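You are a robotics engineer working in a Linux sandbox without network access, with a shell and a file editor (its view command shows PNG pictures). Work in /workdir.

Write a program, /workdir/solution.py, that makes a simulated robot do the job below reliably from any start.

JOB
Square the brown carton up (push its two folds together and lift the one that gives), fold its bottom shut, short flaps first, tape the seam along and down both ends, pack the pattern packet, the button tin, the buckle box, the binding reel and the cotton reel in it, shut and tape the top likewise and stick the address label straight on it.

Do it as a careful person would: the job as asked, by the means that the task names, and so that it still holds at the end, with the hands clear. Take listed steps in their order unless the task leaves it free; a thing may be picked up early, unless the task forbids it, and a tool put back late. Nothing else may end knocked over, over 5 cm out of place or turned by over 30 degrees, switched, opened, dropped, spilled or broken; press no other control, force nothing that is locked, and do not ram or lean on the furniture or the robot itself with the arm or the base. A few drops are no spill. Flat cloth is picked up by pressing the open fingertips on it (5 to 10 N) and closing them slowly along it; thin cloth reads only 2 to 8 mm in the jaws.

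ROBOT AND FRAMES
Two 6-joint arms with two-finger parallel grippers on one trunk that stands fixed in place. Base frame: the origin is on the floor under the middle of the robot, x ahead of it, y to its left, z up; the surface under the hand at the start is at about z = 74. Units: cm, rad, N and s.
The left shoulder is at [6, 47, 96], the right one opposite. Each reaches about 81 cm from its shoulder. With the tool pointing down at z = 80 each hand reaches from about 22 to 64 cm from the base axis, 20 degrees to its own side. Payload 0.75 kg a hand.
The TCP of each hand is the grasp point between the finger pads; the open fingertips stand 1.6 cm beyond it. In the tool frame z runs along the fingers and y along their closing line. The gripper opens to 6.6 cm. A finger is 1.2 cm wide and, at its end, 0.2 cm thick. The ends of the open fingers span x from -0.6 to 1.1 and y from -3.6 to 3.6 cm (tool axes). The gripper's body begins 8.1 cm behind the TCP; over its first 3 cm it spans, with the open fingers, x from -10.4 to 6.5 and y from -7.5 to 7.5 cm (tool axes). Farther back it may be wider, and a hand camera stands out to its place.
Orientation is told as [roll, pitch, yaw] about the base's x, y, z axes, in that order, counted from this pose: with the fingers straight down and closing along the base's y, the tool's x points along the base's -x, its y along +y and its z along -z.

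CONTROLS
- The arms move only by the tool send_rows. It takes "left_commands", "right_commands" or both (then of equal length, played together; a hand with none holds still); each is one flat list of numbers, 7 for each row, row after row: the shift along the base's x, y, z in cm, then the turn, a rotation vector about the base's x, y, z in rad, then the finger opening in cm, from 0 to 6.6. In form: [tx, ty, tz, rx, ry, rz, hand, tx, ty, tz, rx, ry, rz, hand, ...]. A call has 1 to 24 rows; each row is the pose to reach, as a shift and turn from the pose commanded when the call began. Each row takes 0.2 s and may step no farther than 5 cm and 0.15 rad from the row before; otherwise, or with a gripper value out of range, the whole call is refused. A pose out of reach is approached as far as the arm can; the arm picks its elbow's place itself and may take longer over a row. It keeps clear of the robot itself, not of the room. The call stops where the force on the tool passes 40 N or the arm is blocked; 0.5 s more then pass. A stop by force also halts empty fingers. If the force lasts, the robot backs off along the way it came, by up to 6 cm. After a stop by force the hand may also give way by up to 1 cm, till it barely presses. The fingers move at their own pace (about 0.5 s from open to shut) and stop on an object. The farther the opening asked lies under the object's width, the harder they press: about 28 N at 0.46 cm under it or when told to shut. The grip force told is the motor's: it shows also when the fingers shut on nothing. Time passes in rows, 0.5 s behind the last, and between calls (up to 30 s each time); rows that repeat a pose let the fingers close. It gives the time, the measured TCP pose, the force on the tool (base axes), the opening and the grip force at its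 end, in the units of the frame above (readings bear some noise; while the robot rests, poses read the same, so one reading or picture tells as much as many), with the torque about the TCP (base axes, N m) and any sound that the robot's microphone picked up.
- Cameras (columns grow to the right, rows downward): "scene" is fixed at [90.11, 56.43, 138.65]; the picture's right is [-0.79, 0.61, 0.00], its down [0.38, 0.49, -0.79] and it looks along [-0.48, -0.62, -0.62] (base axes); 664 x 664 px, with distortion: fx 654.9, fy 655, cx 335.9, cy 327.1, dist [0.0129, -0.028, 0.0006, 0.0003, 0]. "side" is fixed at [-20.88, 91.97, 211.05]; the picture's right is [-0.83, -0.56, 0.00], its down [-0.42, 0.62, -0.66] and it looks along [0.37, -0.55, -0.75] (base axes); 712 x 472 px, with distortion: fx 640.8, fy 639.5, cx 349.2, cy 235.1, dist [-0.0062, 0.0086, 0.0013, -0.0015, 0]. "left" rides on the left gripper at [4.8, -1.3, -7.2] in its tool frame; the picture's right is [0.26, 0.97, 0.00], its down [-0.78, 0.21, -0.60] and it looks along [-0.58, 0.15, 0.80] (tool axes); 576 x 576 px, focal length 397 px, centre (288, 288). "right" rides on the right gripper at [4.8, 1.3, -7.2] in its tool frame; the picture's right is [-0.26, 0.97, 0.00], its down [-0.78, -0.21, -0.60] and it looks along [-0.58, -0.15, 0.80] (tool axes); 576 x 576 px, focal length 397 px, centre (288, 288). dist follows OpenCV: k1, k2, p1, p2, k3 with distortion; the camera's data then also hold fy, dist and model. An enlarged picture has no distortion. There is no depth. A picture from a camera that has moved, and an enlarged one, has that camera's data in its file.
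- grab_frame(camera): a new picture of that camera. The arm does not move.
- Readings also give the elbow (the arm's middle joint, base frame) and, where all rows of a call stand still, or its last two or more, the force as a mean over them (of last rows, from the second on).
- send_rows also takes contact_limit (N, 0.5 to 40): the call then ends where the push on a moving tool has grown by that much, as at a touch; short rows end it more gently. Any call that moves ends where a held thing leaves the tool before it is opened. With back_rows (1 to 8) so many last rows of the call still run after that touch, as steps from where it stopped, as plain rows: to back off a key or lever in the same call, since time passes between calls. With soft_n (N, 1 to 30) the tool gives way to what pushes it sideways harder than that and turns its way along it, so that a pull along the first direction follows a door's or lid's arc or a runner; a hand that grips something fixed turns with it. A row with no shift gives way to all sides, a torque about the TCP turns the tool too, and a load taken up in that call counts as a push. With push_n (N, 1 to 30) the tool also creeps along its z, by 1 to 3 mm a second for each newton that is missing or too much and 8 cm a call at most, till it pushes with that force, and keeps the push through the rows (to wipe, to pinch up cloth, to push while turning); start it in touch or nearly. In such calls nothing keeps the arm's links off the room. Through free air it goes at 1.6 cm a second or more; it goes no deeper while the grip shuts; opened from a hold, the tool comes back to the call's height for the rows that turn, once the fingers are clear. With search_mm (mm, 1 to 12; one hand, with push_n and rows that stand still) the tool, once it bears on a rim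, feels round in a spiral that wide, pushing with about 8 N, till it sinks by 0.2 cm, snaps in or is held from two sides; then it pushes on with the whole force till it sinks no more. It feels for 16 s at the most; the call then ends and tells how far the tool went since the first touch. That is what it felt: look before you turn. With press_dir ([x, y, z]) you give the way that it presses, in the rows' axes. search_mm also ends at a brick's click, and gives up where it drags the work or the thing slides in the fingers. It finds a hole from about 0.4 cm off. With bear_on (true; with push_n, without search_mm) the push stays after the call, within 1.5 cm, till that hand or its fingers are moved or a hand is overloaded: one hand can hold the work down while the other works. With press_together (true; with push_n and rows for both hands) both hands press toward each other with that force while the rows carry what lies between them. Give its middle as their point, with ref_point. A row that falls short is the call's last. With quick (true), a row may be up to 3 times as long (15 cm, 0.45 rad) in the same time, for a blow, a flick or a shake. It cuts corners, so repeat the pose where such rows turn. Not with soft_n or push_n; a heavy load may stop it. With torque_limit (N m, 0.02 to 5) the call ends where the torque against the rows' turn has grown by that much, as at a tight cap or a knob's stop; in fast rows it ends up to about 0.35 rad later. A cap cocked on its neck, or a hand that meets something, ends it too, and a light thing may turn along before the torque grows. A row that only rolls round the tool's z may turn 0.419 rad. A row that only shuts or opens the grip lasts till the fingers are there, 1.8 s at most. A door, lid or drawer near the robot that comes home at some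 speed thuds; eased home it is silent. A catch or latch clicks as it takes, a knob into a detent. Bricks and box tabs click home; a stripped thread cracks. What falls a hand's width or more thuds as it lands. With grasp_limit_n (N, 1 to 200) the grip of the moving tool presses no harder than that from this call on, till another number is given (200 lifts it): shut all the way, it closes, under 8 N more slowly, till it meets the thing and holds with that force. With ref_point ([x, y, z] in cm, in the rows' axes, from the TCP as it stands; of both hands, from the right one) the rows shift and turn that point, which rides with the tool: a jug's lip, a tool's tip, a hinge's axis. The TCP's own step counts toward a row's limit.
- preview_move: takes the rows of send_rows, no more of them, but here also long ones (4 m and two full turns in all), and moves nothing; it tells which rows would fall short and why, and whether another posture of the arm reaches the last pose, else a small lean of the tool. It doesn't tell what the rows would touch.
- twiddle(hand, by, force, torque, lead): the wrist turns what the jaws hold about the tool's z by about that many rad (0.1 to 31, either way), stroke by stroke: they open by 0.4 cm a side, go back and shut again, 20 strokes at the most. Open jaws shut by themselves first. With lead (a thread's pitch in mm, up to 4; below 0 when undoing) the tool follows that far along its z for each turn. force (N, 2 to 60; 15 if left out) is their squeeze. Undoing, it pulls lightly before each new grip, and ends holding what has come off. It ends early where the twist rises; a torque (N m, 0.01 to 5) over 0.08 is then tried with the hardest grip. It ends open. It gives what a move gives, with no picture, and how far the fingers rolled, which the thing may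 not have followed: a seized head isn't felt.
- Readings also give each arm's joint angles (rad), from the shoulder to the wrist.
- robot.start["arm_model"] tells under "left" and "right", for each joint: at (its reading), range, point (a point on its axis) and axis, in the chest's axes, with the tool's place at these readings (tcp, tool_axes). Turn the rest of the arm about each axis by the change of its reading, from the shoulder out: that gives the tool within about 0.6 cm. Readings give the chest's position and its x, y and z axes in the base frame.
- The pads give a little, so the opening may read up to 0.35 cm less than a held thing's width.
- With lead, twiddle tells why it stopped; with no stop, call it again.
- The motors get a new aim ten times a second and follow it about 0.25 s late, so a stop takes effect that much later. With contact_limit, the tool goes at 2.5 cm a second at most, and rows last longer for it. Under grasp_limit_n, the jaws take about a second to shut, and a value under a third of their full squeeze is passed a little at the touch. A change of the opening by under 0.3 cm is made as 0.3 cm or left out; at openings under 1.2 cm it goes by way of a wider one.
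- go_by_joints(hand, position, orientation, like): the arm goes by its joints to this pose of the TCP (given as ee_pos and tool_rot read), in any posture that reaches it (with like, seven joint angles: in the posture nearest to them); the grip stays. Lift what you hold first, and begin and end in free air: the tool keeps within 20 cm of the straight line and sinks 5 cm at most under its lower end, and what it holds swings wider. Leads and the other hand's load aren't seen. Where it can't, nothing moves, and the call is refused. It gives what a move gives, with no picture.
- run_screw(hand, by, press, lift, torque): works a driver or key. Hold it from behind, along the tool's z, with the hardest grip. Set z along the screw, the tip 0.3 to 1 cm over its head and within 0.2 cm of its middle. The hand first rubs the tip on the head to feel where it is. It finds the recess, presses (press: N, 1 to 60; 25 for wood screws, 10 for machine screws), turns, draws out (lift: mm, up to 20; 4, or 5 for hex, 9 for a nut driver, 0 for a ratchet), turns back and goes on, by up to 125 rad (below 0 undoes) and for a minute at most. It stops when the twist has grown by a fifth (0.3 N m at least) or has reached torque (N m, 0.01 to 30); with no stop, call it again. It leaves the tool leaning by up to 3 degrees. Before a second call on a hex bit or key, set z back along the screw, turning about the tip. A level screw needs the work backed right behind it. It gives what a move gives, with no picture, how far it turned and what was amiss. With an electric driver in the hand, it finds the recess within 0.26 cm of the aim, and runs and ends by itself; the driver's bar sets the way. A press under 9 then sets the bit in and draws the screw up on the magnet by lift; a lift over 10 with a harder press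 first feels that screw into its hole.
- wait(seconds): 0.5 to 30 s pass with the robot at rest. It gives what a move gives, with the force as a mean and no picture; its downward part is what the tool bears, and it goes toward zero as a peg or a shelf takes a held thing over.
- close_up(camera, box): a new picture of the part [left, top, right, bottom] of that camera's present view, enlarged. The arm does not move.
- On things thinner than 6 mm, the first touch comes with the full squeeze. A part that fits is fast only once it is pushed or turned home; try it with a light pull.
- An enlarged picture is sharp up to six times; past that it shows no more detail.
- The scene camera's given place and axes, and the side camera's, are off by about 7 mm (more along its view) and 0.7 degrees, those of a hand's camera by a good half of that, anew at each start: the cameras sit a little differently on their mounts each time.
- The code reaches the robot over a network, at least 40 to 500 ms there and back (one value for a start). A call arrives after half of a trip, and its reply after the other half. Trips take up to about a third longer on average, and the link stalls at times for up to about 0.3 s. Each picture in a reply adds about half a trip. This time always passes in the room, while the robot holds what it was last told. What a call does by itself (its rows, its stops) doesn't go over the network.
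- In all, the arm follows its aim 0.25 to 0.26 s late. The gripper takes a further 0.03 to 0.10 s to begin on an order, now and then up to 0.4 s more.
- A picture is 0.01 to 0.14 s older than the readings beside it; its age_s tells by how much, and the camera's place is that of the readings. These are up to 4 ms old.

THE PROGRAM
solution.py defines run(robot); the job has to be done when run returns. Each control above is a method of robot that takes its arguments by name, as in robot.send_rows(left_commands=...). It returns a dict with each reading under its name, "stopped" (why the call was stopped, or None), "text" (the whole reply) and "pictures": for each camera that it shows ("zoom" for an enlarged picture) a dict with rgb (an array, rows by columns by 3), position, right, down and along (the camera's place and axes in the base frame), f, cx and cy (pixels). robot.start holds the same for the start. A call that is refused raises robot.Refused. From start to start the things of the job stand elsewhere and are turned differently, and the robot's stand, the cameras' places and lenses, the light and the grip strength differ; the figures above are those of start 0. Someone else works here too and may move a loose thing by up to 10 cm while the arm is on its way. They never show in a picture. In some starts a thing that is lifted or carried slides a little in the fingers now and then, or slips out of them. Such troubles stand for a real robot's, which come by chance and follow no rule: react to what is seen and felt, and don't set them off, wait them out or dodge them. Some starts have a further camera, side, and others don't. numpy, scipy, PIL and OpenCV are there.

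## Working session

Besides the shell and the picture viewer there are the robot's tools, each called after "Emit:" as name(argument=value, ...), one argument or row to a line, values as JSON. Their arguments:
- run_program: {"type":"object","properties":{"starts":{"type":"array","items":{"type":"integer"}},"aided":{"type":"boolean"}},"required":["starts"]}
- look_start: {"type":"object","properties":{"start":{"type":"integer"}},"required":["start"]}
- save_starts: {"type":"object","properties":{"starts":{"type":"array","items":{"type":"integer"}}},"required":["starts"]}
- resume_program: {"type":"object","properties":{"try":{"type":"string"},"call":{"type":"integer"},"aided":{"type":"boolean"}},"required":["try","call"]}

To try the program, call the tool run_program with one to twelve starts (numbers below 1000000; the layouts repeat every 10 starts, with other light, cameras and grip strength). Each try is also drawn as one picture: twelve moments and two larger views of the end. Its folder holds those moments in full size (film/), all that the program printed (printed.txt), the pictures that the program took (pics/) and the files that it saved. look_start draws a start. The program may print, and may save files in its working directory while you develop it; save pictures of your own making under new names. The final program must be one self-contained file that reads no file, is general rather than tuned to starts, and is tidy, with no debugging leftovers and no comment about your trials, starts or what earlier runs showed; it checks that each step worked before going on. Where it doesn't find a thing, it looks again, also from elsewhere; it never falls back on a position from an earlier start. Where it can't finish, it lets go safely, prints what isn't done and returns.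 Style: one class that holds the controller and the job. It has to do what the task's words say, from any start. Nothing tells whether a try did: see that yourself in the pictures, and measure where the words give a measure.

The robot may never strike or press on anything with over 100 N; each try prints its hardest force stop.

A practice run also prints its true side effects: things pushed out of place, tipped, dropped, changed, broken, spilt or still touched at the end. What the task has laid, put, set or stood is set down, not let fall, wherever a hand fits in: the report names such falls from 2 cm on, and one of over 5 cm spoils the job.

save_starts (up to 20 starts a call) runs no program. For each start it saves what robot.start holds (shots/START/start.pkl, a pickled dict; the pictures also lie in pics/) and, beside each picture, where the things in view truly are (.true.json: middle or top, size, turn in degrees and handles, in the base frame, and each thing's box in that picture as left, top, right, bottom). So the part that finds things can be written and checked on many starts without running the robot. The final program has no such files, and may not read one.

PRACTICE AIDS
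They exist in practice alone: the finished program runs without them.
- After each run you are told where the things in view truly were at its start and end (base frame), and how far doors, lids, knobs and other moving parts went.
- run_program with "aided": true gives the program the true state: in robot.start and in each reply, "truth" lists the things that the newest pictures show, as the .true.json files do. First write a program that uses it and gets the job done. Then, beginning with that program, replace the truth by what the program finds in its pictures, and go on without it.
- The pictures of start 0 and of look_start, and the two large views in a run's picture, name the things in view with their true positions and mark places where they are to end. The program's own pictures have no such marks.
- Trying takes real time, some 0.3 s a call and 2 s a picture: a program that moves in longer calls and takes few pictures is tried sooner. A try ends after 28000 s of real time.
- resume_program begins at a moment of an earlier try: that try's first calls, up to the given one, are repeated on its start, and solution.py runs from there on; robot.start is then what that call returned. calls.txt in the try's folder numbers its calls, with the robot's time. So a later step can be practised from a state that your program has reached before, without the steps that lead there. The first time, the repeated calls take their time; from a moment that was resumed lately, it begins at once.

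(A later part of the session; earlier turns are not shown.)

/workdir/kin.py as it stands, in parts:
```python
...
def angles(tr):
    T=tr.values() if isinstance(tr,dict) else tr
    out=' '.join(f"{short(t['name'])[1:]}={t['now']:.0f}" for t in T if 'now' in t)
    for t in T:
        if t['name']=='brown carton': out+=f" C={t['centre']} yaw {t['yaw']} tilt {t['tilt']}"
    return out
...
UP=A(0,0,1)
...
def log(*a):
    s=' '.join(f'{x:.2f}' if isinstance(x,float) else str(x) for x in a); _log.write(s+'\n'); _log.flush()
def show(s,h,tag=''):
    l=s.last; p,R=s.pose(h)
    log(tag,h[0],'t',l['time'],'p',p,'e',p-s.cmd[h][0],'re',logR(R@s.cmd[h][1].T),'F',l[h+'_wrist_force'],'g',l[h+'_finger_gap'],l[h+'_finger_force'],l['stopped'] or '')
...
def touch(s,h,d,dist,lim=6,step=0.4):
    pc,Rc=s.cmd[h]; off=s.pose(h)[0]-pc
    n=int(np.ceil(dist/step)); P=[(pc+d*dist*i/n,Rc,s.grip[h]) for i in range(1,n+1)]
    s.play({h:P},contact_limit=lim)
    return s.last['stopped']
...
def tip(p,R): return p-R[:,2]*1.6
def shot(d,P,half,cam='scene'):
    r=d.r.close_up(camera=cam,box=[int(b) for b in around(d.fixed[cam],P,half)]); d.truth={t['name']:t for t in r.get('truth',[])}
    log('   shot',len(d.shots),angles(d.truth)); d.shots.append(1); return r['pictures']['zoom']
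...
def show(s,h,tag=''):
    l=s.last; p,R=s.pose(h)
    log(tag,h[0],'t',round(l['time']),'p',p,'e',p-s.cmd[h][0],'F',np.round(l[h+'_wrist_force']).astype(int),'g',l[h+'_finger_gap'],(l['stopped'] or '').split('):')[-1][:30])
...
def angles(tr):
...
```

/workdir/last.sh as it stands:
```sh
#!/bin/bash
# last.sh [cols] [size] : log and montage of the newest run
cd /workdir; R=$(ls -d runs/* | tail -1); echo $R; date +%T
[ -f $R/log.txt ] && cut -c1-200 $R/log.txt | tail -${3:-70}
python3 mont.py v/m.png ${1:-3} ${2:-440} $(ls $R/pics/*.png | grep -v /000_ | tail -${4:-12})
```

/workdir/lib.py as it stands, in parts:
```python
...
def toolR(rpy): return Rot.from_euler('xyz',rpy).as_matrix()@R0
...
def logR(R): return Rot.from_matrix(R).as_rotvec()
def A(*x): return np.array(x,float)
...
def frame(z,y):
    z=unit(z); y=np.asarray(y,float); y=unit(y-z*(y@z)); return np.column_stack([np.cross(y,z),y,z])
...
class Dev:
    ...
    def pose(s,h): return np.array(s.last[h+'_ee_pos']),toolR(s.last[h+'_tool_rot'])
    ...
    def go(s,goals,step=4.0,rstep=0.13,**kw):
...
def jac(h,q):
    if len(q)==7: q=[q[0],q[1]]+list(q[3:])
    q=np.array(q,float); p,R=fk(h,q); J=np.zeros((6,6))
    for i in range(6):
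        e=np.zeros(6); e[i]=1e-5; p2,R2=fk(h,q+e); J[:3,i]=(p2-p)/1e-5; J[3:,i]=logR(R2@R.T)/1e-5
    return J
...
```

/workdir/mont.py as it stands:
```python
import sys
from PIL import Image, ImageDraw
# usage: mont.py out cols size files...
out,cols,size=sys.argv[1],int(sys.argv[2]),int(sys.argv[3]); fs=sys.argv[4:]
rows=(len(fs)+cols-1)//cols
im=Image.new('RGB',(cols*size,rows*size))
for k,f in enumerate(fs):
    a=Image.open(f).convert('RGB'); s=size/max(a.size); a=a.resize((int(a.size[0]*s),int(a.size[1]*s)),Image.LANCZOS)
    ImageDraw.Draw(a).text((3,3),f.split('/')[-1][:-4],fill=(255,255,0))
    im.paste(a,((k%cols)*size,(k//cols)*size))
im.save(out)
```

```bash
cd /workdir; ./last.sh
```

```text
runs/007_start3
23:33:45
touch l t 7 p [42.86 16.63 75.6 ] e [0. 0. 0.] F [1 0 1] g 3.95  the force on the tool changed
touch r t 8 p [ 42.97 -24.49  78.58] e [0. 0. 0.] F [ 2  1 -1] g 4.00  the force on the tool changed
   shot 0 th=2.0 B[f0 b0 l0] T[l0] C=[43.0, 3.5, 74.2] yaw -90.0 tilt 0
 l t 10 p [42.84 15.64 75.83] e [-0.02  0.21  0.23] F [-7  6  2] g 4.00 
 r t 10 p [ 42.76 -23.78  78.63] e [-0.21 -0.49  0.05] F [-4 -2  1] g 4.00 
th=2.0 B[f0 b0 l0] T[f0 l0] C=[43.0, 3.5, 74.2] yaw -90.0 tilt 0
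 l t 11 p [42.65 15.02 75.82] e [0.09 0.29 0.22] F [-6  7  4] g 4.00 
 r t 11 p [ 42.56 -23.07  78.62] e [-0.11 -0.48  0.04] F [-4 -2  1] g 4.00 
th=2.0 B[f0 b0 l0] T[f0 l0] C=[42.9, 3.3, 74.2] yaw -89.0 tilt 0
 l t 13 p [42.39 14.37 75.8 ] e [0.13 0.34 0.2 ] F [-6  7  3] g 4.00 
 r t 13 p [ 42.37 -22.3   78.65] e [-0.   -0.41  0.07] F [1 0 0] g 4.00 
th=2.0 B[f0 b0 l0] T[f0 l0] C=[42.7, 2.7, 74.2] yaw -88.0 tilt 0
 l t 14 p [42.11 13.71 75.77] e [0.15 0.38 0.17] F [-7  8  2] g 4.00 
 r t 14 p [ 42.13 -21.62  78.62] e [ 0.06 -0.43  0.04] F [0 0 0] g 4.00 
th=2.0 B[f0 b0 l0] T[f0 l0] C=[42.6, 2.1, 74.2] yaw -87.0 tilt 0
   shot 1 th=2.0 B[f0 b0 l0] T[f0 l0] C=[42.6, 2.0, 74.2] yaw -87.0 tilt 0
 r t 16 p [ 41.97 -21.66  78.96] e [-0.1  -0.47 -0.62] F [ 3  1 -6] g 4.00 
th=2.0 B[f0 b0 l0] T[f0 l0] C=[42.6, 2.0, 74.2] yaw -87.0 tilt 0
 r t 17 p [ 42.   -21.66  80.03] e [-0.07 -0.47 -0.55] F [ 3  1 -5] g 4.00 
th=2.0 B[f0 b0 l0] T[f0 l0] C=[42.6, 2.0, 74.2] yaw -87.0 tilt 0
 r t 18 p [ 41.95 -21.67  80.96] e [-0.12 -0.48 -0.62] F [ 3  1 -5] g 4.00 
th=2.0 B[f0 b0 l0] T[f0 l0] C=[42.6, 2.0, 74.2] yaw -87.0 tilt 0
 r t 20 p [ 41.87 -21.67  81.86] e [-0.2  -0.48 -0.72] F [ 2  0 -4] g 4.00 
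th=2.0 B[f0 b0 l0] T[f0 l0] C=[42.6, 2.0, 74.2] yaw -87.0 tilt 0
   shot 2 th=2.0 B[f0 b0 l0] T[f0 l0] C=[42.6, 2.0, 74.2] yaw -87.0 tilt 0
 l t 21 p [41.8  13.03 75.8 ] e [0.14 0.4  0.2 ] F [-6  6  2] g 4.00 
 r t 21 p [ 41.58 -21.04  82.  ] e [-0.19 -0.55 -0.58] F [ 2  0 -5] g 4.00 
th=2.0 B[f0 b0 l0] T[f0 l0] C=[42.5, 1.4, 74.2] yaw -86.0 tilt 0
 l t 22 p [41.67 12.59 75.79] e [0.31 0.66 0.19] F [-6  8  4] g 4.00 
 r t 22 p [ 41.23 -20.35  82.01] e [-0.24 -0.56 -0.57] F [ 1 -1 -3] g 4.00 
th=2.0 B[f0 b0 l0] T[f0 b0 l0] C=[42.5, 0.9, 74.2] yaw -86.0 tilt 0
 l t 24 p [41.81 12.52 75.78] e [0.75 1.29 0.18] F [-8 12  5] g 4.00 
 r t 24 p [ 40.99 -19.68  82.04] e [-0.18 -0.59 -0.54] F [ 1  0 -3] g 4.00 
th=2.0 B[f0 b0 l0] T[f0 b0 l0] C=[42.6, 0.9, 74.2] yaw -87.0 tilt 0
 l t 25 p [42.01 12.45 75.78] e [1.25 1.92 0.18] F [-7 16  7] g 4.00 
 r t 25 p [ 40.69 -19.    82.11] e [-0.18 -0.61 -0.47] F [-2 -2 -2] g 4.00 
th=2.0 B[f0 b0 l0] T[f0 b0 l0] C=[42.7, 0.8, 74.2] yaw -87.0 tilt 0
   shot 3 th=2.0 B[f0 b0 l0] T[f0 b0 l0] C=[42.7, 0.8, 74.2] yaw -87.0 tilt 0
   shot 4 th=2.0 B[f0 b0 l0] T[f0 b0 l0] C=[42.7, 0.8, 74.2] yaw -87.0 tilt 0
   shot 5 th=2.0 B[f0 b0 l0] T[f0 b0 l0] C=[42.7, 0.8, 74.2] yaw -87.0 tilt 0
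```

View /workdir/v/m.png

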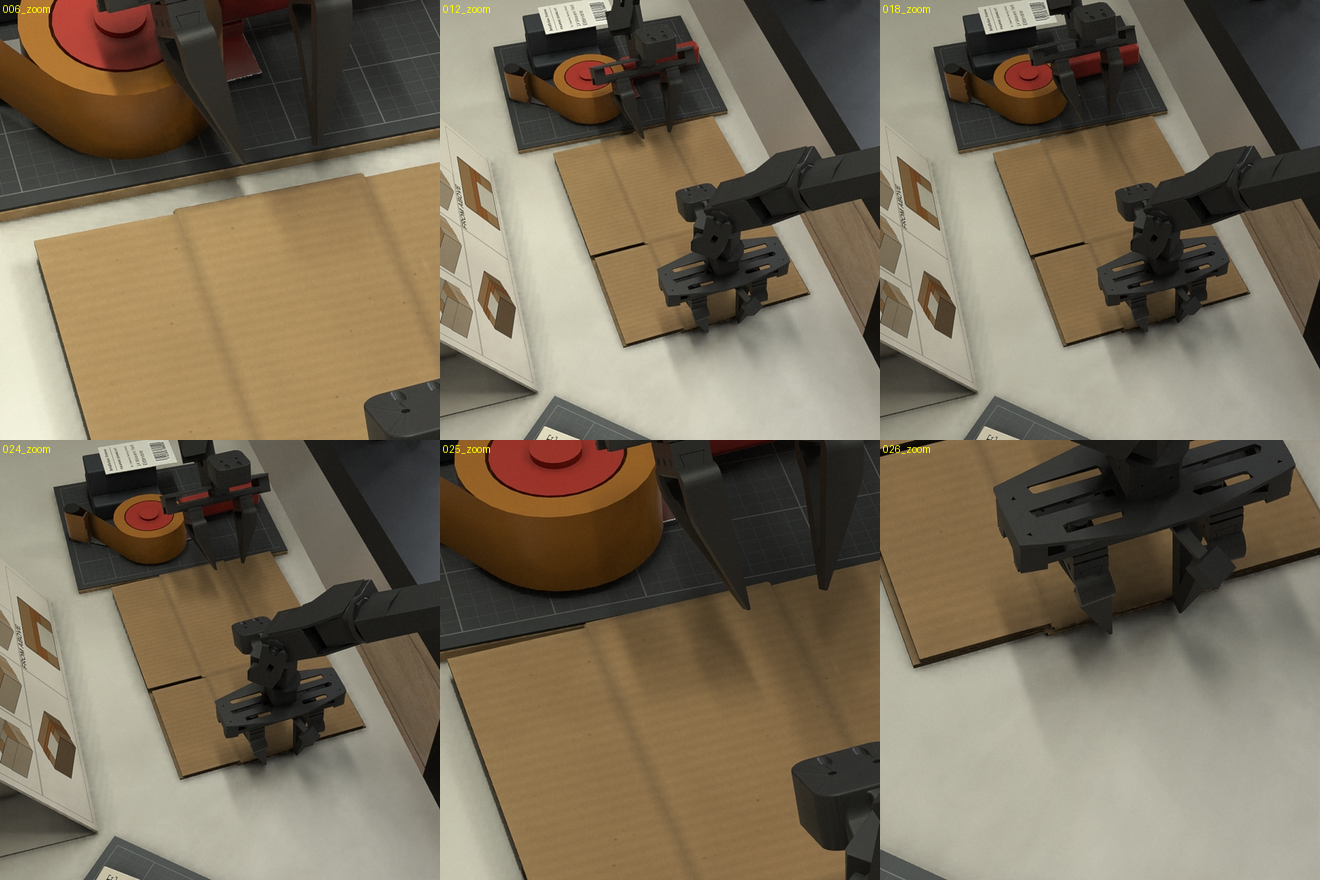

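```bash
cd /workdir; cat > fitk.py <<'EOF'
from lib import *
import sys
X={i:[] for i in range(6)}
for f in sys.argv[1:]:
    for r,cmd in pickle.load(open(f,'rb')):
        for h in ('left','right'):
            q=np.array(r[h+'_joint angles']); q=np.r_[q[:2],q[3:]]
            pm,Rm=np.array(r[h+'_ee_pos']),toolR(r[h+'_tool_rot'])
            J=jac(h,q); e=np.r_[cmd[h][0]-pm,logR(cmd[h][1]@Rm.T)]
            dq=np.linalg.solve(J,e)
            J2=J.copy(); J2[:3]/=100
            tau=-J2.T@np.r_[r[h+'_wrist_force'],r[h+'_ft_torque']]
            if np.linalg.norm(e[:3])>0.01: print(h[0],r['time'],(dq*1000).round(0),tau)
            for i in range(6): X[i].append((dq[i],tau[i]))
for i in range(6):
    a=np.array(X[i]); print(i,np.polyfit(a[:,0],a[:,1],1))
EOF
python3 fitk.py runs/007*/rec.pkl | tail -42
```

```text
l 3.5 [  7.  -1.  -6. -21. -17.   9.] [ 0.19 -0.99 -2.92  0.07 -1.83 -0.1 ]
r 3.5 [  1.   7.   5.  14. -46. -24.] [-0.81  0.06 -1.55  0.25 -0.92 -0.03]
l 4.6 [  7.   4.   2. -21. -17.  16.] [-0.15  1.01  0.82 -0.17  0.17 -0.11]
r 4.6 [  5.  25.  15.  32. -54. -29.] [-0.94  4.23  1.78 -0.47 -0.63  0.22]
r 7.0 [  3.  24.  16.  34. -54. -28.] [0.16 0.52 0.44 0.06 0.21 0.15]
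l 8.4 [-0.  0. -0. -0.  0. -0.] [ 0.26  0.74  1.02  0.06  0.49 -0.02]
l 10.2 [  3.  13. -16.   1.  11.   2.] [-0.07 -1.03 -3.07  0.02 -1.74  0.08]
r 10.2 [  9.   8. -13.   5.  -2.  -0.] [-0.08 -0.14 -1.33  0.37 -0.62  0.03]
l 11.4 [  5.  10. -12.   1.   6.   4.] [ 0.6  -0.16 -2.76  0.24 -1.85  0.07]
r 11.4 [  9.   7. -10.   8.  -1.  -4.] [-0.52 -0.42 -1.72  0.48 -0.76  0.09]
l 12.6 [  6.  10. -12.   3.   6.   4.] [ 0.5  -0.37 -2.56  0.21 -1.63  0.08]
r 12.6 [ 8.  7. -9.  4.  3.  1.] [0.16 0.11 0.18 0.12 0.08 0.1 ]
l 13.8 [  7.   9. -12.   2.   5.   6.] [ 0.45 -1.29 -3.48  0.21 -2.    0.07]
r 13.8 [ 9.  5. -6.  4.  0.  3.] [ 0.05  0.19  0.15  0.1  -0.    0.1 ]
l 15.5 [  6.   9. -11.   3.   6.   4.] [ 0.34 -0.62 -2.8   0.15 -1.74  0.05]
r 15.5 [  9. -12.  -6.  -2.   3.   4.] [ 0.56 -1.81  0.02  0.15  0.89  0.04]
l 16.9 [  6.   9. -10.   3.   5.   4.] [ 0.35 -0.37 -2.4   0.13 -1.53  0.02]
r 16.9 [  9. -10.  -4.   3.   1.   1.] [ 0.63 -1.42  0.31  0.09  0.92  0.02]
l 18.2 [ 6.  9. -9.  3.  5.  4.] [ 0.5  -0.73 -2.56  0.19 -1.51  0.08]
r 18.2 [  9. -10.  -8.  -2.   4.   4.] [ 0.65 -1.58  0.19  0.14  0.9   0.03]
l 19.6 [ 6.  8. -8.  3.  4.  4.] [ 0.04 -0.97 -2.63  0.04 -1.5   0.05]
r 19.6 [  8. -12.  -9.  -0.   4.   2.] [ 0.65 -1.6  -0.37  0.32  0.64  0.06]
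l 21.2 [  6.  12. -16.   6.   9.   1.] [ 0.3  -0.46 -2.59  0.16 -1.67  0.06]
r 21.2 [ 9. -8. -8.  7. -0. -1.] [ 0.38 -1.7  -0.27  0.36  0.55  0.13]
l 22.3 [ 13.  12. -16.   4.   6.   3.] [ 0.75  0.   -2.7   0.21 -1.91 -0.03]
r 22.3 [ 8. -7. -8. 11. -2. -5.] [ 0.44 -1.06 -0.39  0.4   0.29  0.15]
l 23.5 [ 25.  11. -15.  11.  -1.   9.] [ 1.71 -0.52 -4.09  0.66 -2.79  0.15]
r 23.5 [ 9. -6. -8. 11. -1. -4.] [ 0.22 -1.26 -0.33  0.31  0.3   0.12]
l 24.6 [ 39.  11. -15.  18.  -5.  10.] [ 2.98  0.3  -4.31  1.15 -3.28  0.26]
r 24.6 [11. -5. -8. 10. -5. -4.] [-0.07 -0.95 -1.39  0.55 -0.25  0.17]
0 [77.76 -0.31]
1 [75.97 -0.68]
2 [151.55  -0.21]
3 [4.43 0.19]
4 [-8.28 -0.72]
5 [-2.64  0.07]
```

Emit:
save_starts(
  starts=[13,23,33,43,53,63,73,83,93,103,113],
)

```text
shots/13: start.pkl, pics/000_scene.true.json, pics/000_right.true.json, pics/000_left.true.json, pics/000_side.true.json
shots/23: start.pkl, pics/000_scene.true.json, pics/000_right.true.json, pics/000_left.true.json, pics/000_side.true.json
shots/33: start.pkl, pics/000_scene.true.json, pics/000_right.true.json, pics/000_left.true.json, pics/000_side.true.json
shots/43: start.pkl, pics/000_scene.true.json, pics/000_right.true.json, pics/000_left.true.json, pics/000_side.true.json
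shots/53: start.pkl, pics/000_scene.true.json, pics/000_right.true.json, pics/000_left.true.json, pics/000_side.true.json
shots/63: start.pkl, pics/000_scene.true.json, pics/000_right.true.json, pics/000_left.true.json, pics/000_side.true.json
shots/73: start.pkl, pics/000_scene.true.json, pics/000_right.true.json, pics/000_left.true.json, pics/000_side.true.json
shots/83: start.pkl, pics/000_scene.true.json, pics/000_right.true.json, pics/000_left.true.json, pics/000_side.true.json
shots/93: start.pkl, pics/000_scene.true.json, pics/000_right.true.json, pics/000_left.true.json, pics/000_side.true.json
shots/103: start.pkl, pics/000_scene.true.json, pics/000_right.true.json, pics/000_left.true.json, pics/000_side.true.json
shots/113: start.pkl, pics/000_scene.true.json, pics/000_right.true.json, pics/000_left.true.json, pics/000_side.true.json
```

```bash
cd /workdir; cat >> kin.py <<'EOF'
def which(robot):
    import glob
    key=robot.start['pictures']['scene']['rgb'][::16,::16].astype(int)
    for f in glob.glob('/workdir/keys/*.npy'):
        if np.abs(np.load(f)-key).mean()<0.01: return int(f.split('/')[-1][:-4])
EOF
cat > mkkeys.py <<'EOF'
import glob,pickle,numpy as np,os
os.makedirs('keys',exist_ok=True)
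for f in glob.glob('shots/*/start.pkl'):
    s=f.split('/')[1]
    if not os.path.exists(f'keys/{s}.npy'):
        st=pickle.load(open(f,'rb')); np.save(f'keys/{s}.npy',st['pictures']['scene']['rgb'][::16,::16].astype(int)); print(s,st['pictures']['scene']['position'],list(st['pictures']))
EOF
python3 mkkeys.py
cat > exp.py <<'EOF'
def run(robot):
    S=which(robot); log('start',S)
    d=Dev(robot); d.fixed=robot.start['pictures']
    T={t['name']:t for t in robot.start['truth']}
    C=A(43,3.5,74); w=A(1,0,0); v=A(0,1,0); up=UP
    V={3:(0,30,'right'),13:(0,10,'right'),23:(-12,30,'right'),33:(30,0,'left')}[S]
    g=4
    RR=frame(-up,-w); pr=C-v*27.6
    d.go({'right':(tip(pr+up*10,RR),RR,g)}); d.go({'right':(tip(pr+up*1.5,RR),RR,g)}); d.touch('right',-up,4,lim=5)
    d.go({'right':(d.cmd['right'][0]+v*8,None,None)},step=1)
    d.shot(C,30); C[:2]=d.truth['brown carton']['centre'][:2]; a=np.radians(d.truth['brown carton']['yaw']+90); w=A(np.cos(a),np.sin(a),0); v=A(-w[1],w[0],0)
    tl=np.radians(V[0]); RL=frame(-v*np.sin(tl)-up*np.cos(tl),w)
    tr=np.radians(V[1]); RR=frame(v*np.sin(tr)-up*np.cos(tr),-w)
    pl=C+v*13; pr=C-v*27.5
    d.go({'left':(tip(pl+up*10,RL),RL,g),'right':(tip(pr+up*4,RR),RR,g)})
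    d.go({'left':(tip(pl+up*1.5,RL),RL,g),'right':(tip(pr+up*1.0,RR),RR,g)})
    for h in ('left','right'):
        d.touch(h,-up,4,lim=6); d.show(h,'touch')
    P0={h:d.pose(h)[0] for h in ('left','right')}; dz={'left':0,'right':0}
    def step(s):
        G={}
        for h,sg in (('left',-1),('right',1)):
            e=P0[h]+up*dz[h]-d.pose(h)[0]; e-=v*(e@v)
            G[h]=(d.cmd[h][0]+v*sg*s+0.7*e,None,None)
        d.go(G,step=0.4); d.show('left'); d.show('right'); log(angles(d.last['truth']))
        t=[t for t in d.last['truth'] if t['name'].endswith('left wall')]
        return t and t[0]['now']>5
    for s in (1.2,0.7,0.7): step(s)
    for k in range(3):
        dz[V[2]]+=1; step(0.15)
    d.shot(C-v*7+up*5,30)
    for k in range(6):
        if step(0.6) or d.last['stopped']: break
    d.shot(C-v*7+up*5,30)
EOF
cat base.py kin.py > lib.py; cat lib.py exp.py > solution.py
cat > lastn.sh <<'EOF'
#!/bin/bash
# lastn.sh n cols size loglines npics : logs and montage of the newest n runs
cd /workdir; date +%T; F=""
for R in $(ls -d runs/* | sort -V | tail -$1); do echo "== $R"; [ -f $R/log.txt ] && cut -c1-200 $R/log.txt | tail -${4:-40}; F="$F $(ls $R/pics/*.png | grep -v /000_ | tail -${5:-12})"; done
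python3 mont.py v/m.png ${2:-3} ${3:-440} $F
EOF
chmod +x lastn.sh
```

```text
3 [ 62.23  69.48 156.22] ['scene', 'right', 'left', 'side']
83 [ 48.97 105.56 155.17] ['scene', 'right', 'left', 'side']
23 [-15.12  85.09 228.65] ['scene', 'right', 'left', 'side']
33 [ 43.46 109.94 149.92] ['scene', 'right', 'left', 'side']
93 [ -8.11  74.57 186.94] ['scene', 'right', 'left', 'side']
8 [ -4.42  62.17 197.04] ['scene', 'right', 'left', 'side']
5 [ 77.84  62.41 159.39] ['scene', 'right', 'left', 'side']
113 [ 53.21  71.1  156.4 ] ['scene', 'right', 'left', 'side']
63 [ 19.93  57.47 165.1 ] ['scene', 'right', 'left', 'side']
9 [-78.12  91.87 175.45] ['scene', 'right', 'left', 'side']
2 [-49.97  72.8  230.88] ['scene', 'right', 'left', 'side']
13 [ 63.43  77.8  145.39] ['scene', 'right', 'left', 'side']
6 [-13.85  82.02 225.42] ['scene', 'right', 'left', 'side']
53 [ 88.07 -61.54 160.04] ['scene', 'right', 'left', 'side']
103 [ 84.56  56.87 158.35] ['scene', 'right', 'left', 'side']
7 [-39.23  91.18 221.44] ['scene', 'right', 'left', 'side']
0 [ 90.11  56.43 138.65] ['scene', 'right', 'left', 'side']
43 [ 21.44  55.43 167.62] ['scene', 'right', 'left', 'side']
4 [-12.04 -34.8  164.57] ['scene', 'right', 'left', 'side']
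73 [ 83.53 -50.51 164.24] ['scene', 'right', 'left', 'side']
1 [ 11.21  57.55 162.81] ['scene', 'right', 'left', 'side']
```

Emit:
run_program(
  starts=[3,13,23,33],
  aided=true,
)

```text
start 3: the program ran to its end; ended at 33 s after 22 calls; force stops 1, the hardest at 40 N; side effects: none; picture: runs/009_start3/film.png
truly, at the start (base frame, cm): brown carton middle [43.0, 3.5, 74.2], turned -90.0 degrees; pattern packet middle [67.8, 29.9, 75.9], turned -129.0 degrees; brown carton inside top [38.5, 3.5, 81.8], turned -90.0 degrees; button tin middle [64.1, 39.5, 76.1], turned -133.0 degrees; buckle box middle [58.0, 32.9, 76.0], turned -141.0 degrees; binding reel middle [57.8, 45.4, 76.0], turned -133.0 degrees; cotton reel middle [51.7, 38.8, 77.4], turned -133.0 degrees; address label middle [47.5, -45.8, 82.4], turned -90.0 degrees; brown carton back bottom flap middle [34.1, -11.5, 75.1], turned to 0.0 degrees (shut 90.0, open 0.0); brown carton back wall middle [43.0, -11.5, 75.1], turned to 178.0 degrees (shut 90.0, open 0.0); brown carton front bottom flap middle [34.1, 3.5, 74.2], turned to 0.0 degrees (shut 90.0, open 0.0); brown carton left bottom flap middle [34.5, 7.0, 74.8], turned to 0.0 degrees (shut 90.0, open 0.0); brown carton left wall middle [43.0, 7.0, 74.8], turned to 2.0 degrees (shut 90.0, open 0.0); brown carton back top flap middle [51.9, -11.5, 75.1], turned to 0.0 degrees (shut 90.0, open 0.0); brown carton front top flap middle [51.9, 3.5, 74.2], turned to 0.0 degrees (shut 90.0, open 0.0); brown carton left top flap middle [51.5, 7.0, 74.8], turned to 0.0 degrees (shut 90.0, open 0.0)
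truly, at the end (base frame, cm): brown carton middle [42.2, 10.1, 74.9], turned -84.0 degrees; pattern packet middle [67.8, 29.9, 75.9], turned -129.0 degrees; brown carton inside top [37.7, 10.1, 82.6], turned -84.0 degrees; button tin middle [64.1, 39.5, 76.1], turned -133.0 degrees; buckle box middle [58.0, 32.9, 76.0], turned -141.0 degrees; binding reel middle [57.8, 45.4, 76.0], turned -133.0 degrees; cotton reel middle [51.7, 38.8, 77.4], turned -133.0 degrees; address label middle [47.5, -45.8, 82.4], turned -90.0 degrees; brown carton left wall middle [41.8, 13.6, 75.3], turned to 2.1 degrees (shut 90.0, open 0.0); brown carton right wall middle [44.2, -8.2, 76.5], turned to 2.0 degrees (shut 90.0, open 0.0); brown carton right bottom flap middle [35.8, -9.2, 76.5], turned to -0.0 degrees (shut 90.0, open 0.0); brown carton left bottom flap middle [33.4, 12.7, 75.3], turned to 0.0 degrees (shut 90.0, open 0.0); brown carton left top flap middle [50.3, 14.6, 75.3], turned to 0.0 degrees (shut 90.0, open 0.0); brown carton back wall middle [43.8, -4.7, 76.9], turned to 178.0 degrees (shut 90.0, open 0.0); brown carton right top flap middle [52.7, -7.3, 76.5], turned to -0.0 degrees (shut 90.0, open 0.0); brown carton back bottom flap middle [35.0, -5.7, 76.9], turned to 0.0 degrees (shut 90.0, open 0.0)
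truly, parts that move: brown carton back bottom flap turns from 90 (shut) to 0 (open) degrees: 0 at the start, 0 to 0 on the way, 0 at the end; brown carton back wall turns from 90 (shut) to 0 (open) degrees: 178 at the start, 178 to 178 on the way, 178 at the end; brown carton front bottom flap turns from 90 (shut) to 0 (open) degrees: 0 at the start, 0 to 0.1 on the way, 0.1 at the end; brown carton left bottom flap turns from 90 (shut) to 0 (open) degrees: 0 at the start, 0 to 0 on the way, 0 at the end; brown carton left wall turns from 90 (shut) to 0 (open) degrees: 2 at the start, 2 to 2.1 on the way, 2.1 at the end; brown carton back top flap turns from 90 (shut) to 0 (open) degrees: 0 at the start, 0 to 0 on the way, 0 at the end; brown carton front top flap turns from 90 (shut) to 0 (open) degrees: 0 at the start, 0 to 0 on the way, 0 at the end; brown carton left top flap turns from 90 (shut) to 0 (open) degrees: 0 at the start, 0 to 0 on the way, 0 at the end

start 13: the program ran to its end; ended at 31 s after 23 calls; force stops 0; side effects: kit carton left is still touched; picture: runs/009_start13/film.png
truly, at the start (base frame, cm): brown carton middle [43.0, 3.5, 74.2], turned -90.0 degrees; pattern packet middle [67.8, 29.9, 75.9], turned -129.0 degrees; brown carton inside top [38.5, 3.5, 81.8], turned -90.0 degrees; button tin middle [64.1, 39.5, 76.1], turned -133.0 degrees; buckle box middle [58.0, 32.9, 76.0], turned -141.0 degrees; binding reel middle [57.9, 45.4, 76.0], turned -133.0 degrees; cotton reel middle [51.7, 38.8, 77.4], turned -133.0 degrees; address label middle [47.5, -45.8, 82.4], turned -90.0 degrees; brown carton back bottom flap middle [34.1, -11.5, 75.1], turned to 0.0 degrees (shut 90.0, open 0.0); brown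 carton back wall middle [43.0, -11.5, 75.1], turned to 178.0 degrees (shut 90.0, open 0.0); brown carton front bottom flap middle [34.1, 3.5, 74.2], turned to 0.0 degrees (shut 90.0, open 0.0); brown carton left bottom flap middle [34.5, 7.0, 74.8], turned to 0.0 degrees (shut 90.0, open 0.0); brown carton left wall middle [43.0, 7.0, 74.8], turned to 2.0 degrees (shut 90.0, open 0.0); brown carton back top flap middle [51.9, -11.5, 75.1], turned to 0.0 degrees (shut 90.0, open 0.0); brown carton front top flap middle [51.9, 3.5, 74.2], turned to 0.0 degrees (shut 90.0, open 0.0); brown carton left top flap middle [51.5, 7.0, 74.8], turned to 0.0 degrees (shut 90.0, open 0.0)
truly, at the end (base frame, cm): brown carton middle [42.7, 6.0, 74.2], turned -82.0 degrees; pattern packet middle [67.8, 29.9, 75.9], turned -129.0 degrees; brown carton inside top [38.3, 5.4, 81.8], turned -82.0 degrees; button tin middle [64.1, 39.5, 76.1], turned -133.0 degrees; buckle box middle [58.0, 32.9, 76.0], turned -141.0 degrees; binding reel middle [57.9, 45.4, 76.0], turned -133.0 degrees; cotton reel middle [51.7, 38.8, 77.4], turned -133.0 degrees; address label middle [47.5, -45.8, 82.4], turned -90.0 degrees; brown carton back wall middle [44.7, -8.9, 75.1], turned to 178.0 degrees (shut 90.0, open 0.0); brown carton left wall middle [42.2, 9.5, 74.8], turned to 2.0 degrees (shut 90.0, open 0.0); brown carton back bottom flap middle [35.9, -10.0, 75.1], turned to 0.1 degrees (shut 90.0, open 0.0); brown carton back top flap middle [53.5, -7.7, 75.1], turned to 0.1 degrees (shut 90.0, open 0.0); brown carton left bottom flap middle [33.8, 8.4, 74.8], turned to 0.0 degrees (shut 90.0, open 0.0); brown carton left top flap middle [50.7, 10.6, 74.8], turned to 0.0 degrees (shut 90.0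, open 0.0); brown carton front bottom flap middle [33.9, 4.8, 74.2], turned to 0.1 degrees (shut 90.0, open 0.0); brown carton front top flap middle [51.5, 7.2, 74.2], turned to 0.0 degrees (shut 90.0, open 0.0)
truly, parts that move: brown carton back bottom flap turns from 90 (shut) to 0 (open) degrees: 0 at the start, 0 to 0.1 on the way, 0.1 at the end; brown carton back wall turns from 90 (shut) to 0 (open) degrees: 178 at the start, 178 to 178 on the way, 178 at the end; brown carton front bottom flap turns from 90 (shut) to 0 (open) degrees: 0 at the start, 0 to 0.1 on the way, 0.1 at the end; brown carton left bottom flap turns from 90 (shut) to 0 (open) degrees: 0 at the start, 0 to 0 on the way, 0 at the end; brown carton left wall turns from 90 (shut) to 0 (open) degrees: 2 at the start, 2 to 2 on the way, 2 at the end; brown carton back top flap turns from 90 (shut) to 0 (open) degrees: 0 at the start, 0 to 0.1 on the way, 0.1 at the end; brown carton front top flap turns from 90 (shut) to 0 (open) degrees: 0 at the start, 0 to 0 on the way, 0 at the end; brown carton left top flap turns from 90 (shut) to 0 (open) degrees: 0 at the start, 0 to 0 on the way, 0 at the end

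start 23: the program ran to its end; ended at 33 s after 23 calls; force stops 1, the hardest at 40 N; side effects: kit carton back is still touched; kit carton left is still touched; picture: runs/009_start23/film.png
truly, at the start (base frame, cm): brown carton middle [43.0, 3.5, 74.2], turned -90.0 degrees; pattern packet middle [67.8, 29.9, 75.9], turned -129.0 degrees; brown carton inside top [38.5, 3.5, 81.8], turned -90.0 degrees; button tin middle [64.1, 39.5, 76.1], turned -133.0 degrees; buckle box middle [58.0, 32.9, 76.0], turned -141.0 degrees; binding reel middle [57.8, 45.4, 76.0], turned -133.0 degrees; cotton reel middle [51.7, 38.8, 77.4], turned -133.0 degrees; address label middle [47.5, -45.8, 82.4], turned -90.0 degrees; brown carton back bottom flap middle [34.1, -11.5, 75.1], turned to 0.0 degrees (shut 90.0, open 0.0); brown carton back wall middle [43.0, -11.5, 75.1], turned to 178.0 degrees (shut 90.0, open 0.0); brown carton front bottom flap middle [34.1, 3.5, 74.2], turned to 0.0 degrees (shut 90.0, open 0.0); brown carton left bottom flap middle [34.5, 7.0, 74.8], turned to 0.0 degrees (shut 90.0, open 0.0); brown carton left wall middle [43.0, 7.0, 74.8], turned to 2.0 degrees (shut 90.0, open 0.0); brown carton back top flap middle [51.9, -11.5, 75.1], turned to 0.0 degrees (shut 90.0, open 0.0); brown carton front top flap middle [51.9, 3.5, 74.2], turned to 0.0 degrees (shut 90.0, open 0.0); brown carton left top flap middle [51.5, 7.0, 74.8], turned to 0.0 degrees (shut 90.0, open 0.0)
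truly, at the end (base frame, cm): brown carton middle [42.4, 9.8, 74.9], turned -85.0 degrees; pattern packet middle [67.8, 29.9, 75.9], turned -129.0 degrees; brown carton inside top [37.9, 9.9, 82.6], turned -85.0 degrees; button tin middle [64.1, 39.5, 76.1], turned -133.0 degrees; buckle box middle [58.0, 32.9, 76.0], turned -141.0 degrees; binding reel middle [57.8, 45.4, 76.0], turned -133.0 degrees; cotton reel middle [51.7, 38.8, 77.4], turned -133.0 degrees; address label middle [47.5, -45.8, 82.4], turned -90.0 degrees; brown carton left wall middle [42.1, 13.3, 75.3], turned to 2.1 degrees (shut 90.0, open 0.0); brown carton right wall middle [44.0, -8.6, 76.5], turned to 2.0 degrees (shut 90.0, open 0.0); brown carton left bottom flap middle [33.6, 12.6, 75.3], turned to 0.0 degrees (shut 90.0, open 0.0); brown carton right bottom flap middle [35.6, -9.3, 76.5], turned to -0.0 degrees (shut 90.0, open 0.0); brown carton left top flap middle [50.5, 14.1, 75.3], turned to 0.0 degrees (shut 90.0, open 0.0); brown carton back wall middle [43.7, -5.0, 76.9], turned to 178.0 degrees (shut 90.0, open 0.0); brown carton right top flap middle [52.5, -7.8, 76.5], turned to -0.0 degrees (shut 90.0, open 0.0); brown carton front bottom flap middle [33.5, 9.0, 74.9], turned to 0.1 degrees (shut 90.0, open 0.0)
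truly, parts that move: brown carton back bottom flap turns from 90 (shut) to 0 (open) degrees: 0 at the start, 0 to 0 on the way, 0 at the end; brown carton back wall turns from 90 (shut) to 0 (open) degrees: 178 at the start, 178 to 178 on the way, 178 at the end; brown carton front bottom flap turns from 90 (shut) to 0 (open) degrees: 0 at the start, 0 to 0.1 on the way, 0.1 at the end; brown carton left bottom flap turns from 90 (shut) to 0 (open) degrees: 0 at the start, 0 to 0 on the way, 0 at the end; brown carton left wall turns from 90 (shut) to 0 (open) degrees: 2 at the start, 2 to 2.1 on the way, 2.1 at the end; brown carton back top flap turns from 90 (shut) to 0 (open) degrees: 0 at the start, 0 to 0 on the way, 0 at the end; brown carton front top flap turns from 90 (shut) to 0 (open) degrees: 0 at the start, 0 to 0 on the way, 0 at the end; brown carton left top flap turns from 90 (shut) to 0 (open) degrees: 0 at the start, 0 to 0 on the way, 0 at the end

start 33: the program ran to its end; ended at 33 s after 21 calls; force stops 0; side effects: kit carton is still touched; kit carton back is still touched; kit carton left is still touched; picture: runs/009_start33/film.png
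truly, at the start (base frame, cm): brown carton middle [43.0, 3.5, 74.2], turned -90.0 degrees; pattern packet middle [67.8, 29.9, 75.9], turned -129.0 degrees; brown carton inside top [38.5, 3.5, 81.8], turned -90.0 degrees; button tin middle [64.1, 39.5, 76.1], turned -133.0 degrees; buckle box middle [58.0, 32.9, 76.0], turned -141.0 degrees; binding reel middle [57.8, 45.4, 76.0], turned -133.0 degrees; cotton reel middle [51.7, 38.8, 77.4], turned -133.0 degrees; address label middle [47.5, -45.8, 82.4], turned -90.0 degrees; brown carton back bottom flap middle [34.1, -11.5, 75.1], turned to 0.0 degrees (shut 90.0, open 0.0); brown carton back wall middle [43.0, -11.5, 75.1], turned to 178.0 degrees (shut 90.0, open 0.0); brown carton front bottom flap middle [34.1, 3.5, 74.2], turned to 0.0 degrees (shut 90.0, open 0.0); brown carton left bottom flap middle [34.5, 7.0, 74.8], turned to 0.0 degrees (shut 90.0, open 0.0); brown carton left wall middle [43.0, 7.0, 74.8], turned to 2.0 degrees (shut 90.0, open 0.0); brown carton back top flap middle [51.9, -11.5, 75.1], turned to 0.0 degrees (shut 90.0, open 0.0); brown carton front top flap middle [51.9, 3.5, 74.2], turned to 0.0 degrees (shut 90.0, open 0.0); brown carton left top flap middle [51.5, 7.0, 74.8], turned to 0.0 degrees (shut 90.0, open 0.0)
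truly, at the end (base frame, cm): brown carton middle [41.5, 10.9, 75.8], turned -85.0 degrees; pattern packet middle [67.8, 29.9, 75.9], turned -129.0 degrees; brown carton inside top [37.1, 9.4, 83.4], turned -85.0 degrees; button tin middle [64.1, 39.5, 76.1], turned -133.0 degrees; buckle box middle [58.0, 32.9, 76.0], turned -141.0 degrees; binding reel middle [57.8, 45.4, 76.0], turned -133.0 degrees; cotton reel middle [51.7, 38.8, 77.4], turned -133.0 degrees; address label middle [47.5, -45.8, 82.4], turned -90.0 degrees; brown carton right wall middle [43.0, -7.5, 74.3], turned to 9.2 degrees (shut 90.0, open 0.0); brown carton left wall middle [41.2, 14.2, 77.9], turned to 9.2 degrees (shut 90.0, open 0.0); brown carton back wall middle [42.7, -4.1, 76.4], turned to 170.8 degrees (shut 90.0, open 0.0); brown carton right top flap middle [51.5, -6.8, 74.3], turned to 0.2 degrees (shut 90.0, open 0.0); brown carton left top flap middle [49.7, 14.9, 77.9], turned to 0.0 degrees (shut 90.0, open 0.0); brown carton right bottom flap middle [34.5, -8.2, 74.3], turned to -0.0 degrees (shut 90.0, open 0.0); brown carton left bottom flap middle [32.7, 13.5, 77.9], turned to 0.0 degrees (shut 90.0, open 0.0); brown carton back top flap middle [51.6, -3.4, 76.4], turned to 0.0 degrees (shut 90.0, open 0.0)
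truly, parts that move: brown carton back bottom flap turns from 90 (shut) to 0 (open) degrees: 0 at the start, 0 to 0 on the way, 0 at the end; brown carton back wall turns from 90 (shut) to 0 (open) degrees: 178 at the start, 170.8 to 178 on the way, 170.8 at the end; brown carton front bottom flap turns from 90 (shut) to 0 (open) degrees: 0 at the start, 0 to 0 on the way, 0 at the end; brown carton left bottom flap turns from 90 (shut) to 0 (open) degrees: 0 at the start, 0 to 0 on the way, 0 at the end; brown carton left wall turns from 90 (shut) to 0 (open) degrees: 2 at the start, 2 to 9.2 on the way, 9.2 at the end; brown carton back top flap turns from 90 (shut) to 0 (open) degrees: 0 at the start, 0 to 0 on the way, 0 at the end; brown carton front top flap turns from 90 (shut) to 0 (open) degrees: 0 at the start, 0 to 0 on the way, 0 at the end; brown carton left top flap turns from 90 (shut) to 0 (open) degrees: 0 at the start, 0 to 0 on the way, 0 at the end
```

```bash
cd /workdir; ./lastn.sh 4 4 330 14 2
```

```text
23:42:09
== runs/009_start3
th=2.0 B[f0 b0 l0] T[f0 l0] C=[42.0, 10.2, 74.8] yaw -84.0 tilt 3
 l t 29 p [40.72 21.82 75.68] e [1.16 3.11 0.4 ] F [-10  24  19] g 4.05 
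 r t 29 p [ 43.86 -16.7   79.26] e [ 1.02 -3.07 -1.67] F [  0 -13  -5] g 4.00 
th=2.1 B[f0 b0 l0] T[f0 b0 l0] C=[42.0, 10.2, 74.9] yaw -84.0 tilt 4
 l t 30 p [40.75 21.81 75.68] e [1.39 3.72 0.43] F [-12  27  20] g 4.05 
 r t 30 p [ 44.05 -16.7   79.4 ] e [ 1.42 -3.66 -1.7 ] F [  0 -16  -5] g 4.00 
th=2.1 B[f0 b0 l0] T[f0 b0 l0] C=[42.1, 10.2, 74.9] yaw -84.0 tilt 4
 l t 32 p [40.8  21.8  75.68] e [1.67 4.32 0.46] F [-12  30  22] g 4.05 
 r t 32 p [ 44.22 -16.7   79.44] e [ 1.93 -4.23 -1.74] F [  1 -17  -3] g 4.00 
th=2.1 B[f0 b0 l0] T[f0 b0 l0] C=[42.1, 10.1, 74.9] yaw -84.0 tilt 4
 l t 33 p [40.79 21.75 75.71] e [0. 0. 0.] F [-1  0  2] g 4.03  the force on the tool passed 
 r t 33 p [ 44.39 -16.81  79.41] e [0. 0. 0.] F [ 3  1 -1] g 4.00  the force on the tool passed 
th=2.1 B[f0 b0 l0] T[f0 l0] C=[42.2, 10.1, 74.9] yaw -84.0 tilt 4
   shot 2 th=2.1 B[f0 b0 l0] T[f0 l0] C=[42.2, 10.1, 74.9] yaw -84.0 tilt 4
== runs/009_start13
th=2.0 B[f0 b0 l0] T[f0 b0 l0] C=[42.3, 8.1, 74.2] yaw -83.0 tilt 0
 l t 28 p [40.78 19.18 75.65] e [0.35 1.25 0.31] F [-6 10  8] g 4.00 
 r t 28 p [ 43.7  -13.05  79.42] e [-0.22 -0.28  0.19] F [-6 -5  2] g 4.00 
th=2.0 B[f0 b0 l0] T[f0 b0 l0] C=[42.5, 7.6, 74.2] yaw -83.0 tilt 0
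 l t 29 p [40.94 18.64 75.61] e [0.5  1.31 0.27] F [-7 11  8] g 3.99 
 r t 29 p [ 43.8  -12.44  79.15] e [-0.06 -0.26  0.17] F [-6 -6  2] g 4.00 
th=2.0 B[f0 b0 l0] T[f0 b0 l0] C=[42.6, 7.0, 74.2] yaw -83.0 tilt 0
 l t 30 p [40.97 18.18 75.65] e [0.6  1.46 0.28] F [-6 10 10] g 4.00 
 r t 30 p [ 43.49 -11.88  79.1 ] e [-0.21 -0.29  0.17] F [-7 -5  2] g 4.00 
th=2.0 B[f0 b0 l0] T[f0 b0 l0] C=[42.6, 6.6, 74.2] yaw -83.0 tilt 0
 l t 31 p [40.97 17.6  75.65] e [0.67 1.48 0.28] F [-6 12  8] g 4.00 
 r t 31 p [ 43.52 -11.42  79.04] e [-0.2  -0.44  0.14] F [-7 -6  2] g 4.00 
th=2.0 B[f0 b0 l0] T[f0 b0 l0] C=[42.7, 6.0, 74.2] yaw -82.0 tilt 0
   shot 2 th=2.0 B[f0 b0 l0] T[f0 b0 l0] C=[42.7, 6.0, 74.2] yaw -82.0 tilt 0
== runs/009_start23
th=2.0 B[f0 b0 l0] T[f0 l0] C=[42.2, 9.9, 74.9] yaw -85.0 tilt 4
 l t 29 p [41.19 21.35 75.83] e [1.53 3.41 0.78] F [-11  24  20] g 4.03 
 r t 29 p [ 43.57 -17.06  79.38] e [ 1.51 -3.29 -1.65] F [  0 -14  -3] g 4.00 
th=2.1 B[f0 b0 l0] T[f0 l0] C=[42.3, 9.9, 74.9] yaw -85.0 tilt 4
 l t 30 p [41.23 21.33 75.82] e [1.81 4.01 0.82] F [-11  27  21] g 4.03 
 r t 30 p [ 43.72 -17.08  79.39] e [ 2.1  -3.89 -1.67] F [  4 -16  -4] g 4.00 
th=2.1 B[f0 b0 l0] T[f0 l0] C=[42.3, 9.8, 74.9] yaw -85.0 tilt 4
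 l t 32 p [41.26 21.32 75.84] e [2.11 4.61 0.89] F [-12  30  23] g 4.03 
 r t 32 p [ 43.83 -17.12  79.36] e [ 2.76 -4.5  -1.73] F [  7 -19  -4] g 4.00 
th=2.1 B[f0 b0 l0] T[f0 l0] C=[42.3, 9.8, 74.9] yaw -85.0 tilt 4
 l t 33 p [41.26 21.27 75.88] e [0. 0. 0.] F [ 4 -4  2] g 4.03  the force on the tool passed 
 r t 33 p [ 43.96 -17.18  79.34] e [0. 0. 0.] F [2 0 0] g 4.00  the force on the tool passed 
th=2.1 B[f0 b0 l0] T[f0 l0] C=[42.4, 9.8, 74.9] yaw -85.0 tilt 4
   shot 2 th=2.1 B[f0 b0 l0] T[f0 l0] C=[42.4, 9.8, 74.9] yaw -85.0 tilt 4
== runs/009_start33
   shot 1 th=2.0 B[f0 b0 l0] T[f0 b0 l0] C=[41.2, 10.9, 76.0] yaw -85.0 tilt 5
 l t 29 p [40.79 22.64 78.53] e [ 0.34  2.12 -1.33] F [-2 10 -5] g 3.97 
 r t 29 p [ 43.92 -15.55  75.88] e [ 1.23 -2.19  0.47] F [ -3 -13   8] g 4.03 
th=2.0 B[f0 b0 l0] T[f0 b0 l0] C=[41.2, 10.9, 76.2] yaw -85.0 tilt 5
 l t 30 p [40.99 22.64 78.62] e [ 0.61  2.73 -1.51] F [-2 14 -5] g 3.97 
 r t 30 p [ 43.91 -15.55  75.88] e [ 1.5  -2.77  0.49] F [ -7 -17   8] g 4.03 
th=2.0 B[f0 b0 l0] T[f0 b0 l0] C=[41.4, 10.9, 76.3] yaw -85.0 tilt 5
 l t 31 p [41.06 22.69 78.69] e [ 0.89  3.4  -1.64] F [-2 18 -5] g 3.94 
 r t 31 p [ 43.91 -15.54  75.87] e [ 1.78 -3.34  0.5 ] F [ -8 -19  12] g 4.06 
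th=2.0 B[f0 b0 l0] T[f0 b0 l0] C=[41.4, 10.9, 76.3] yaw -85.0 tilt 5
 l t 32 p [41.11 22.62 78.79] e [ 1.21  3.95 -1.69] F [-3 22 -3] g 3.94 
 r t 32 p [ 43.93 -15.53  75.86] e [ 2.08 -3.92  0.51] F [-10 -24  13] g 4.09 
th=9.2 B[f0 b0 l0] T[f0 b0 l0] C=[41.5, 10.9, 75.8] yaw -85.0 tilt 8
   shot 2 th=9.2 B[f0 b0 l0] T[f0 b0 l0] C=[41.5, 10.9, 75.8] yaw -85.0 tilt 8
```

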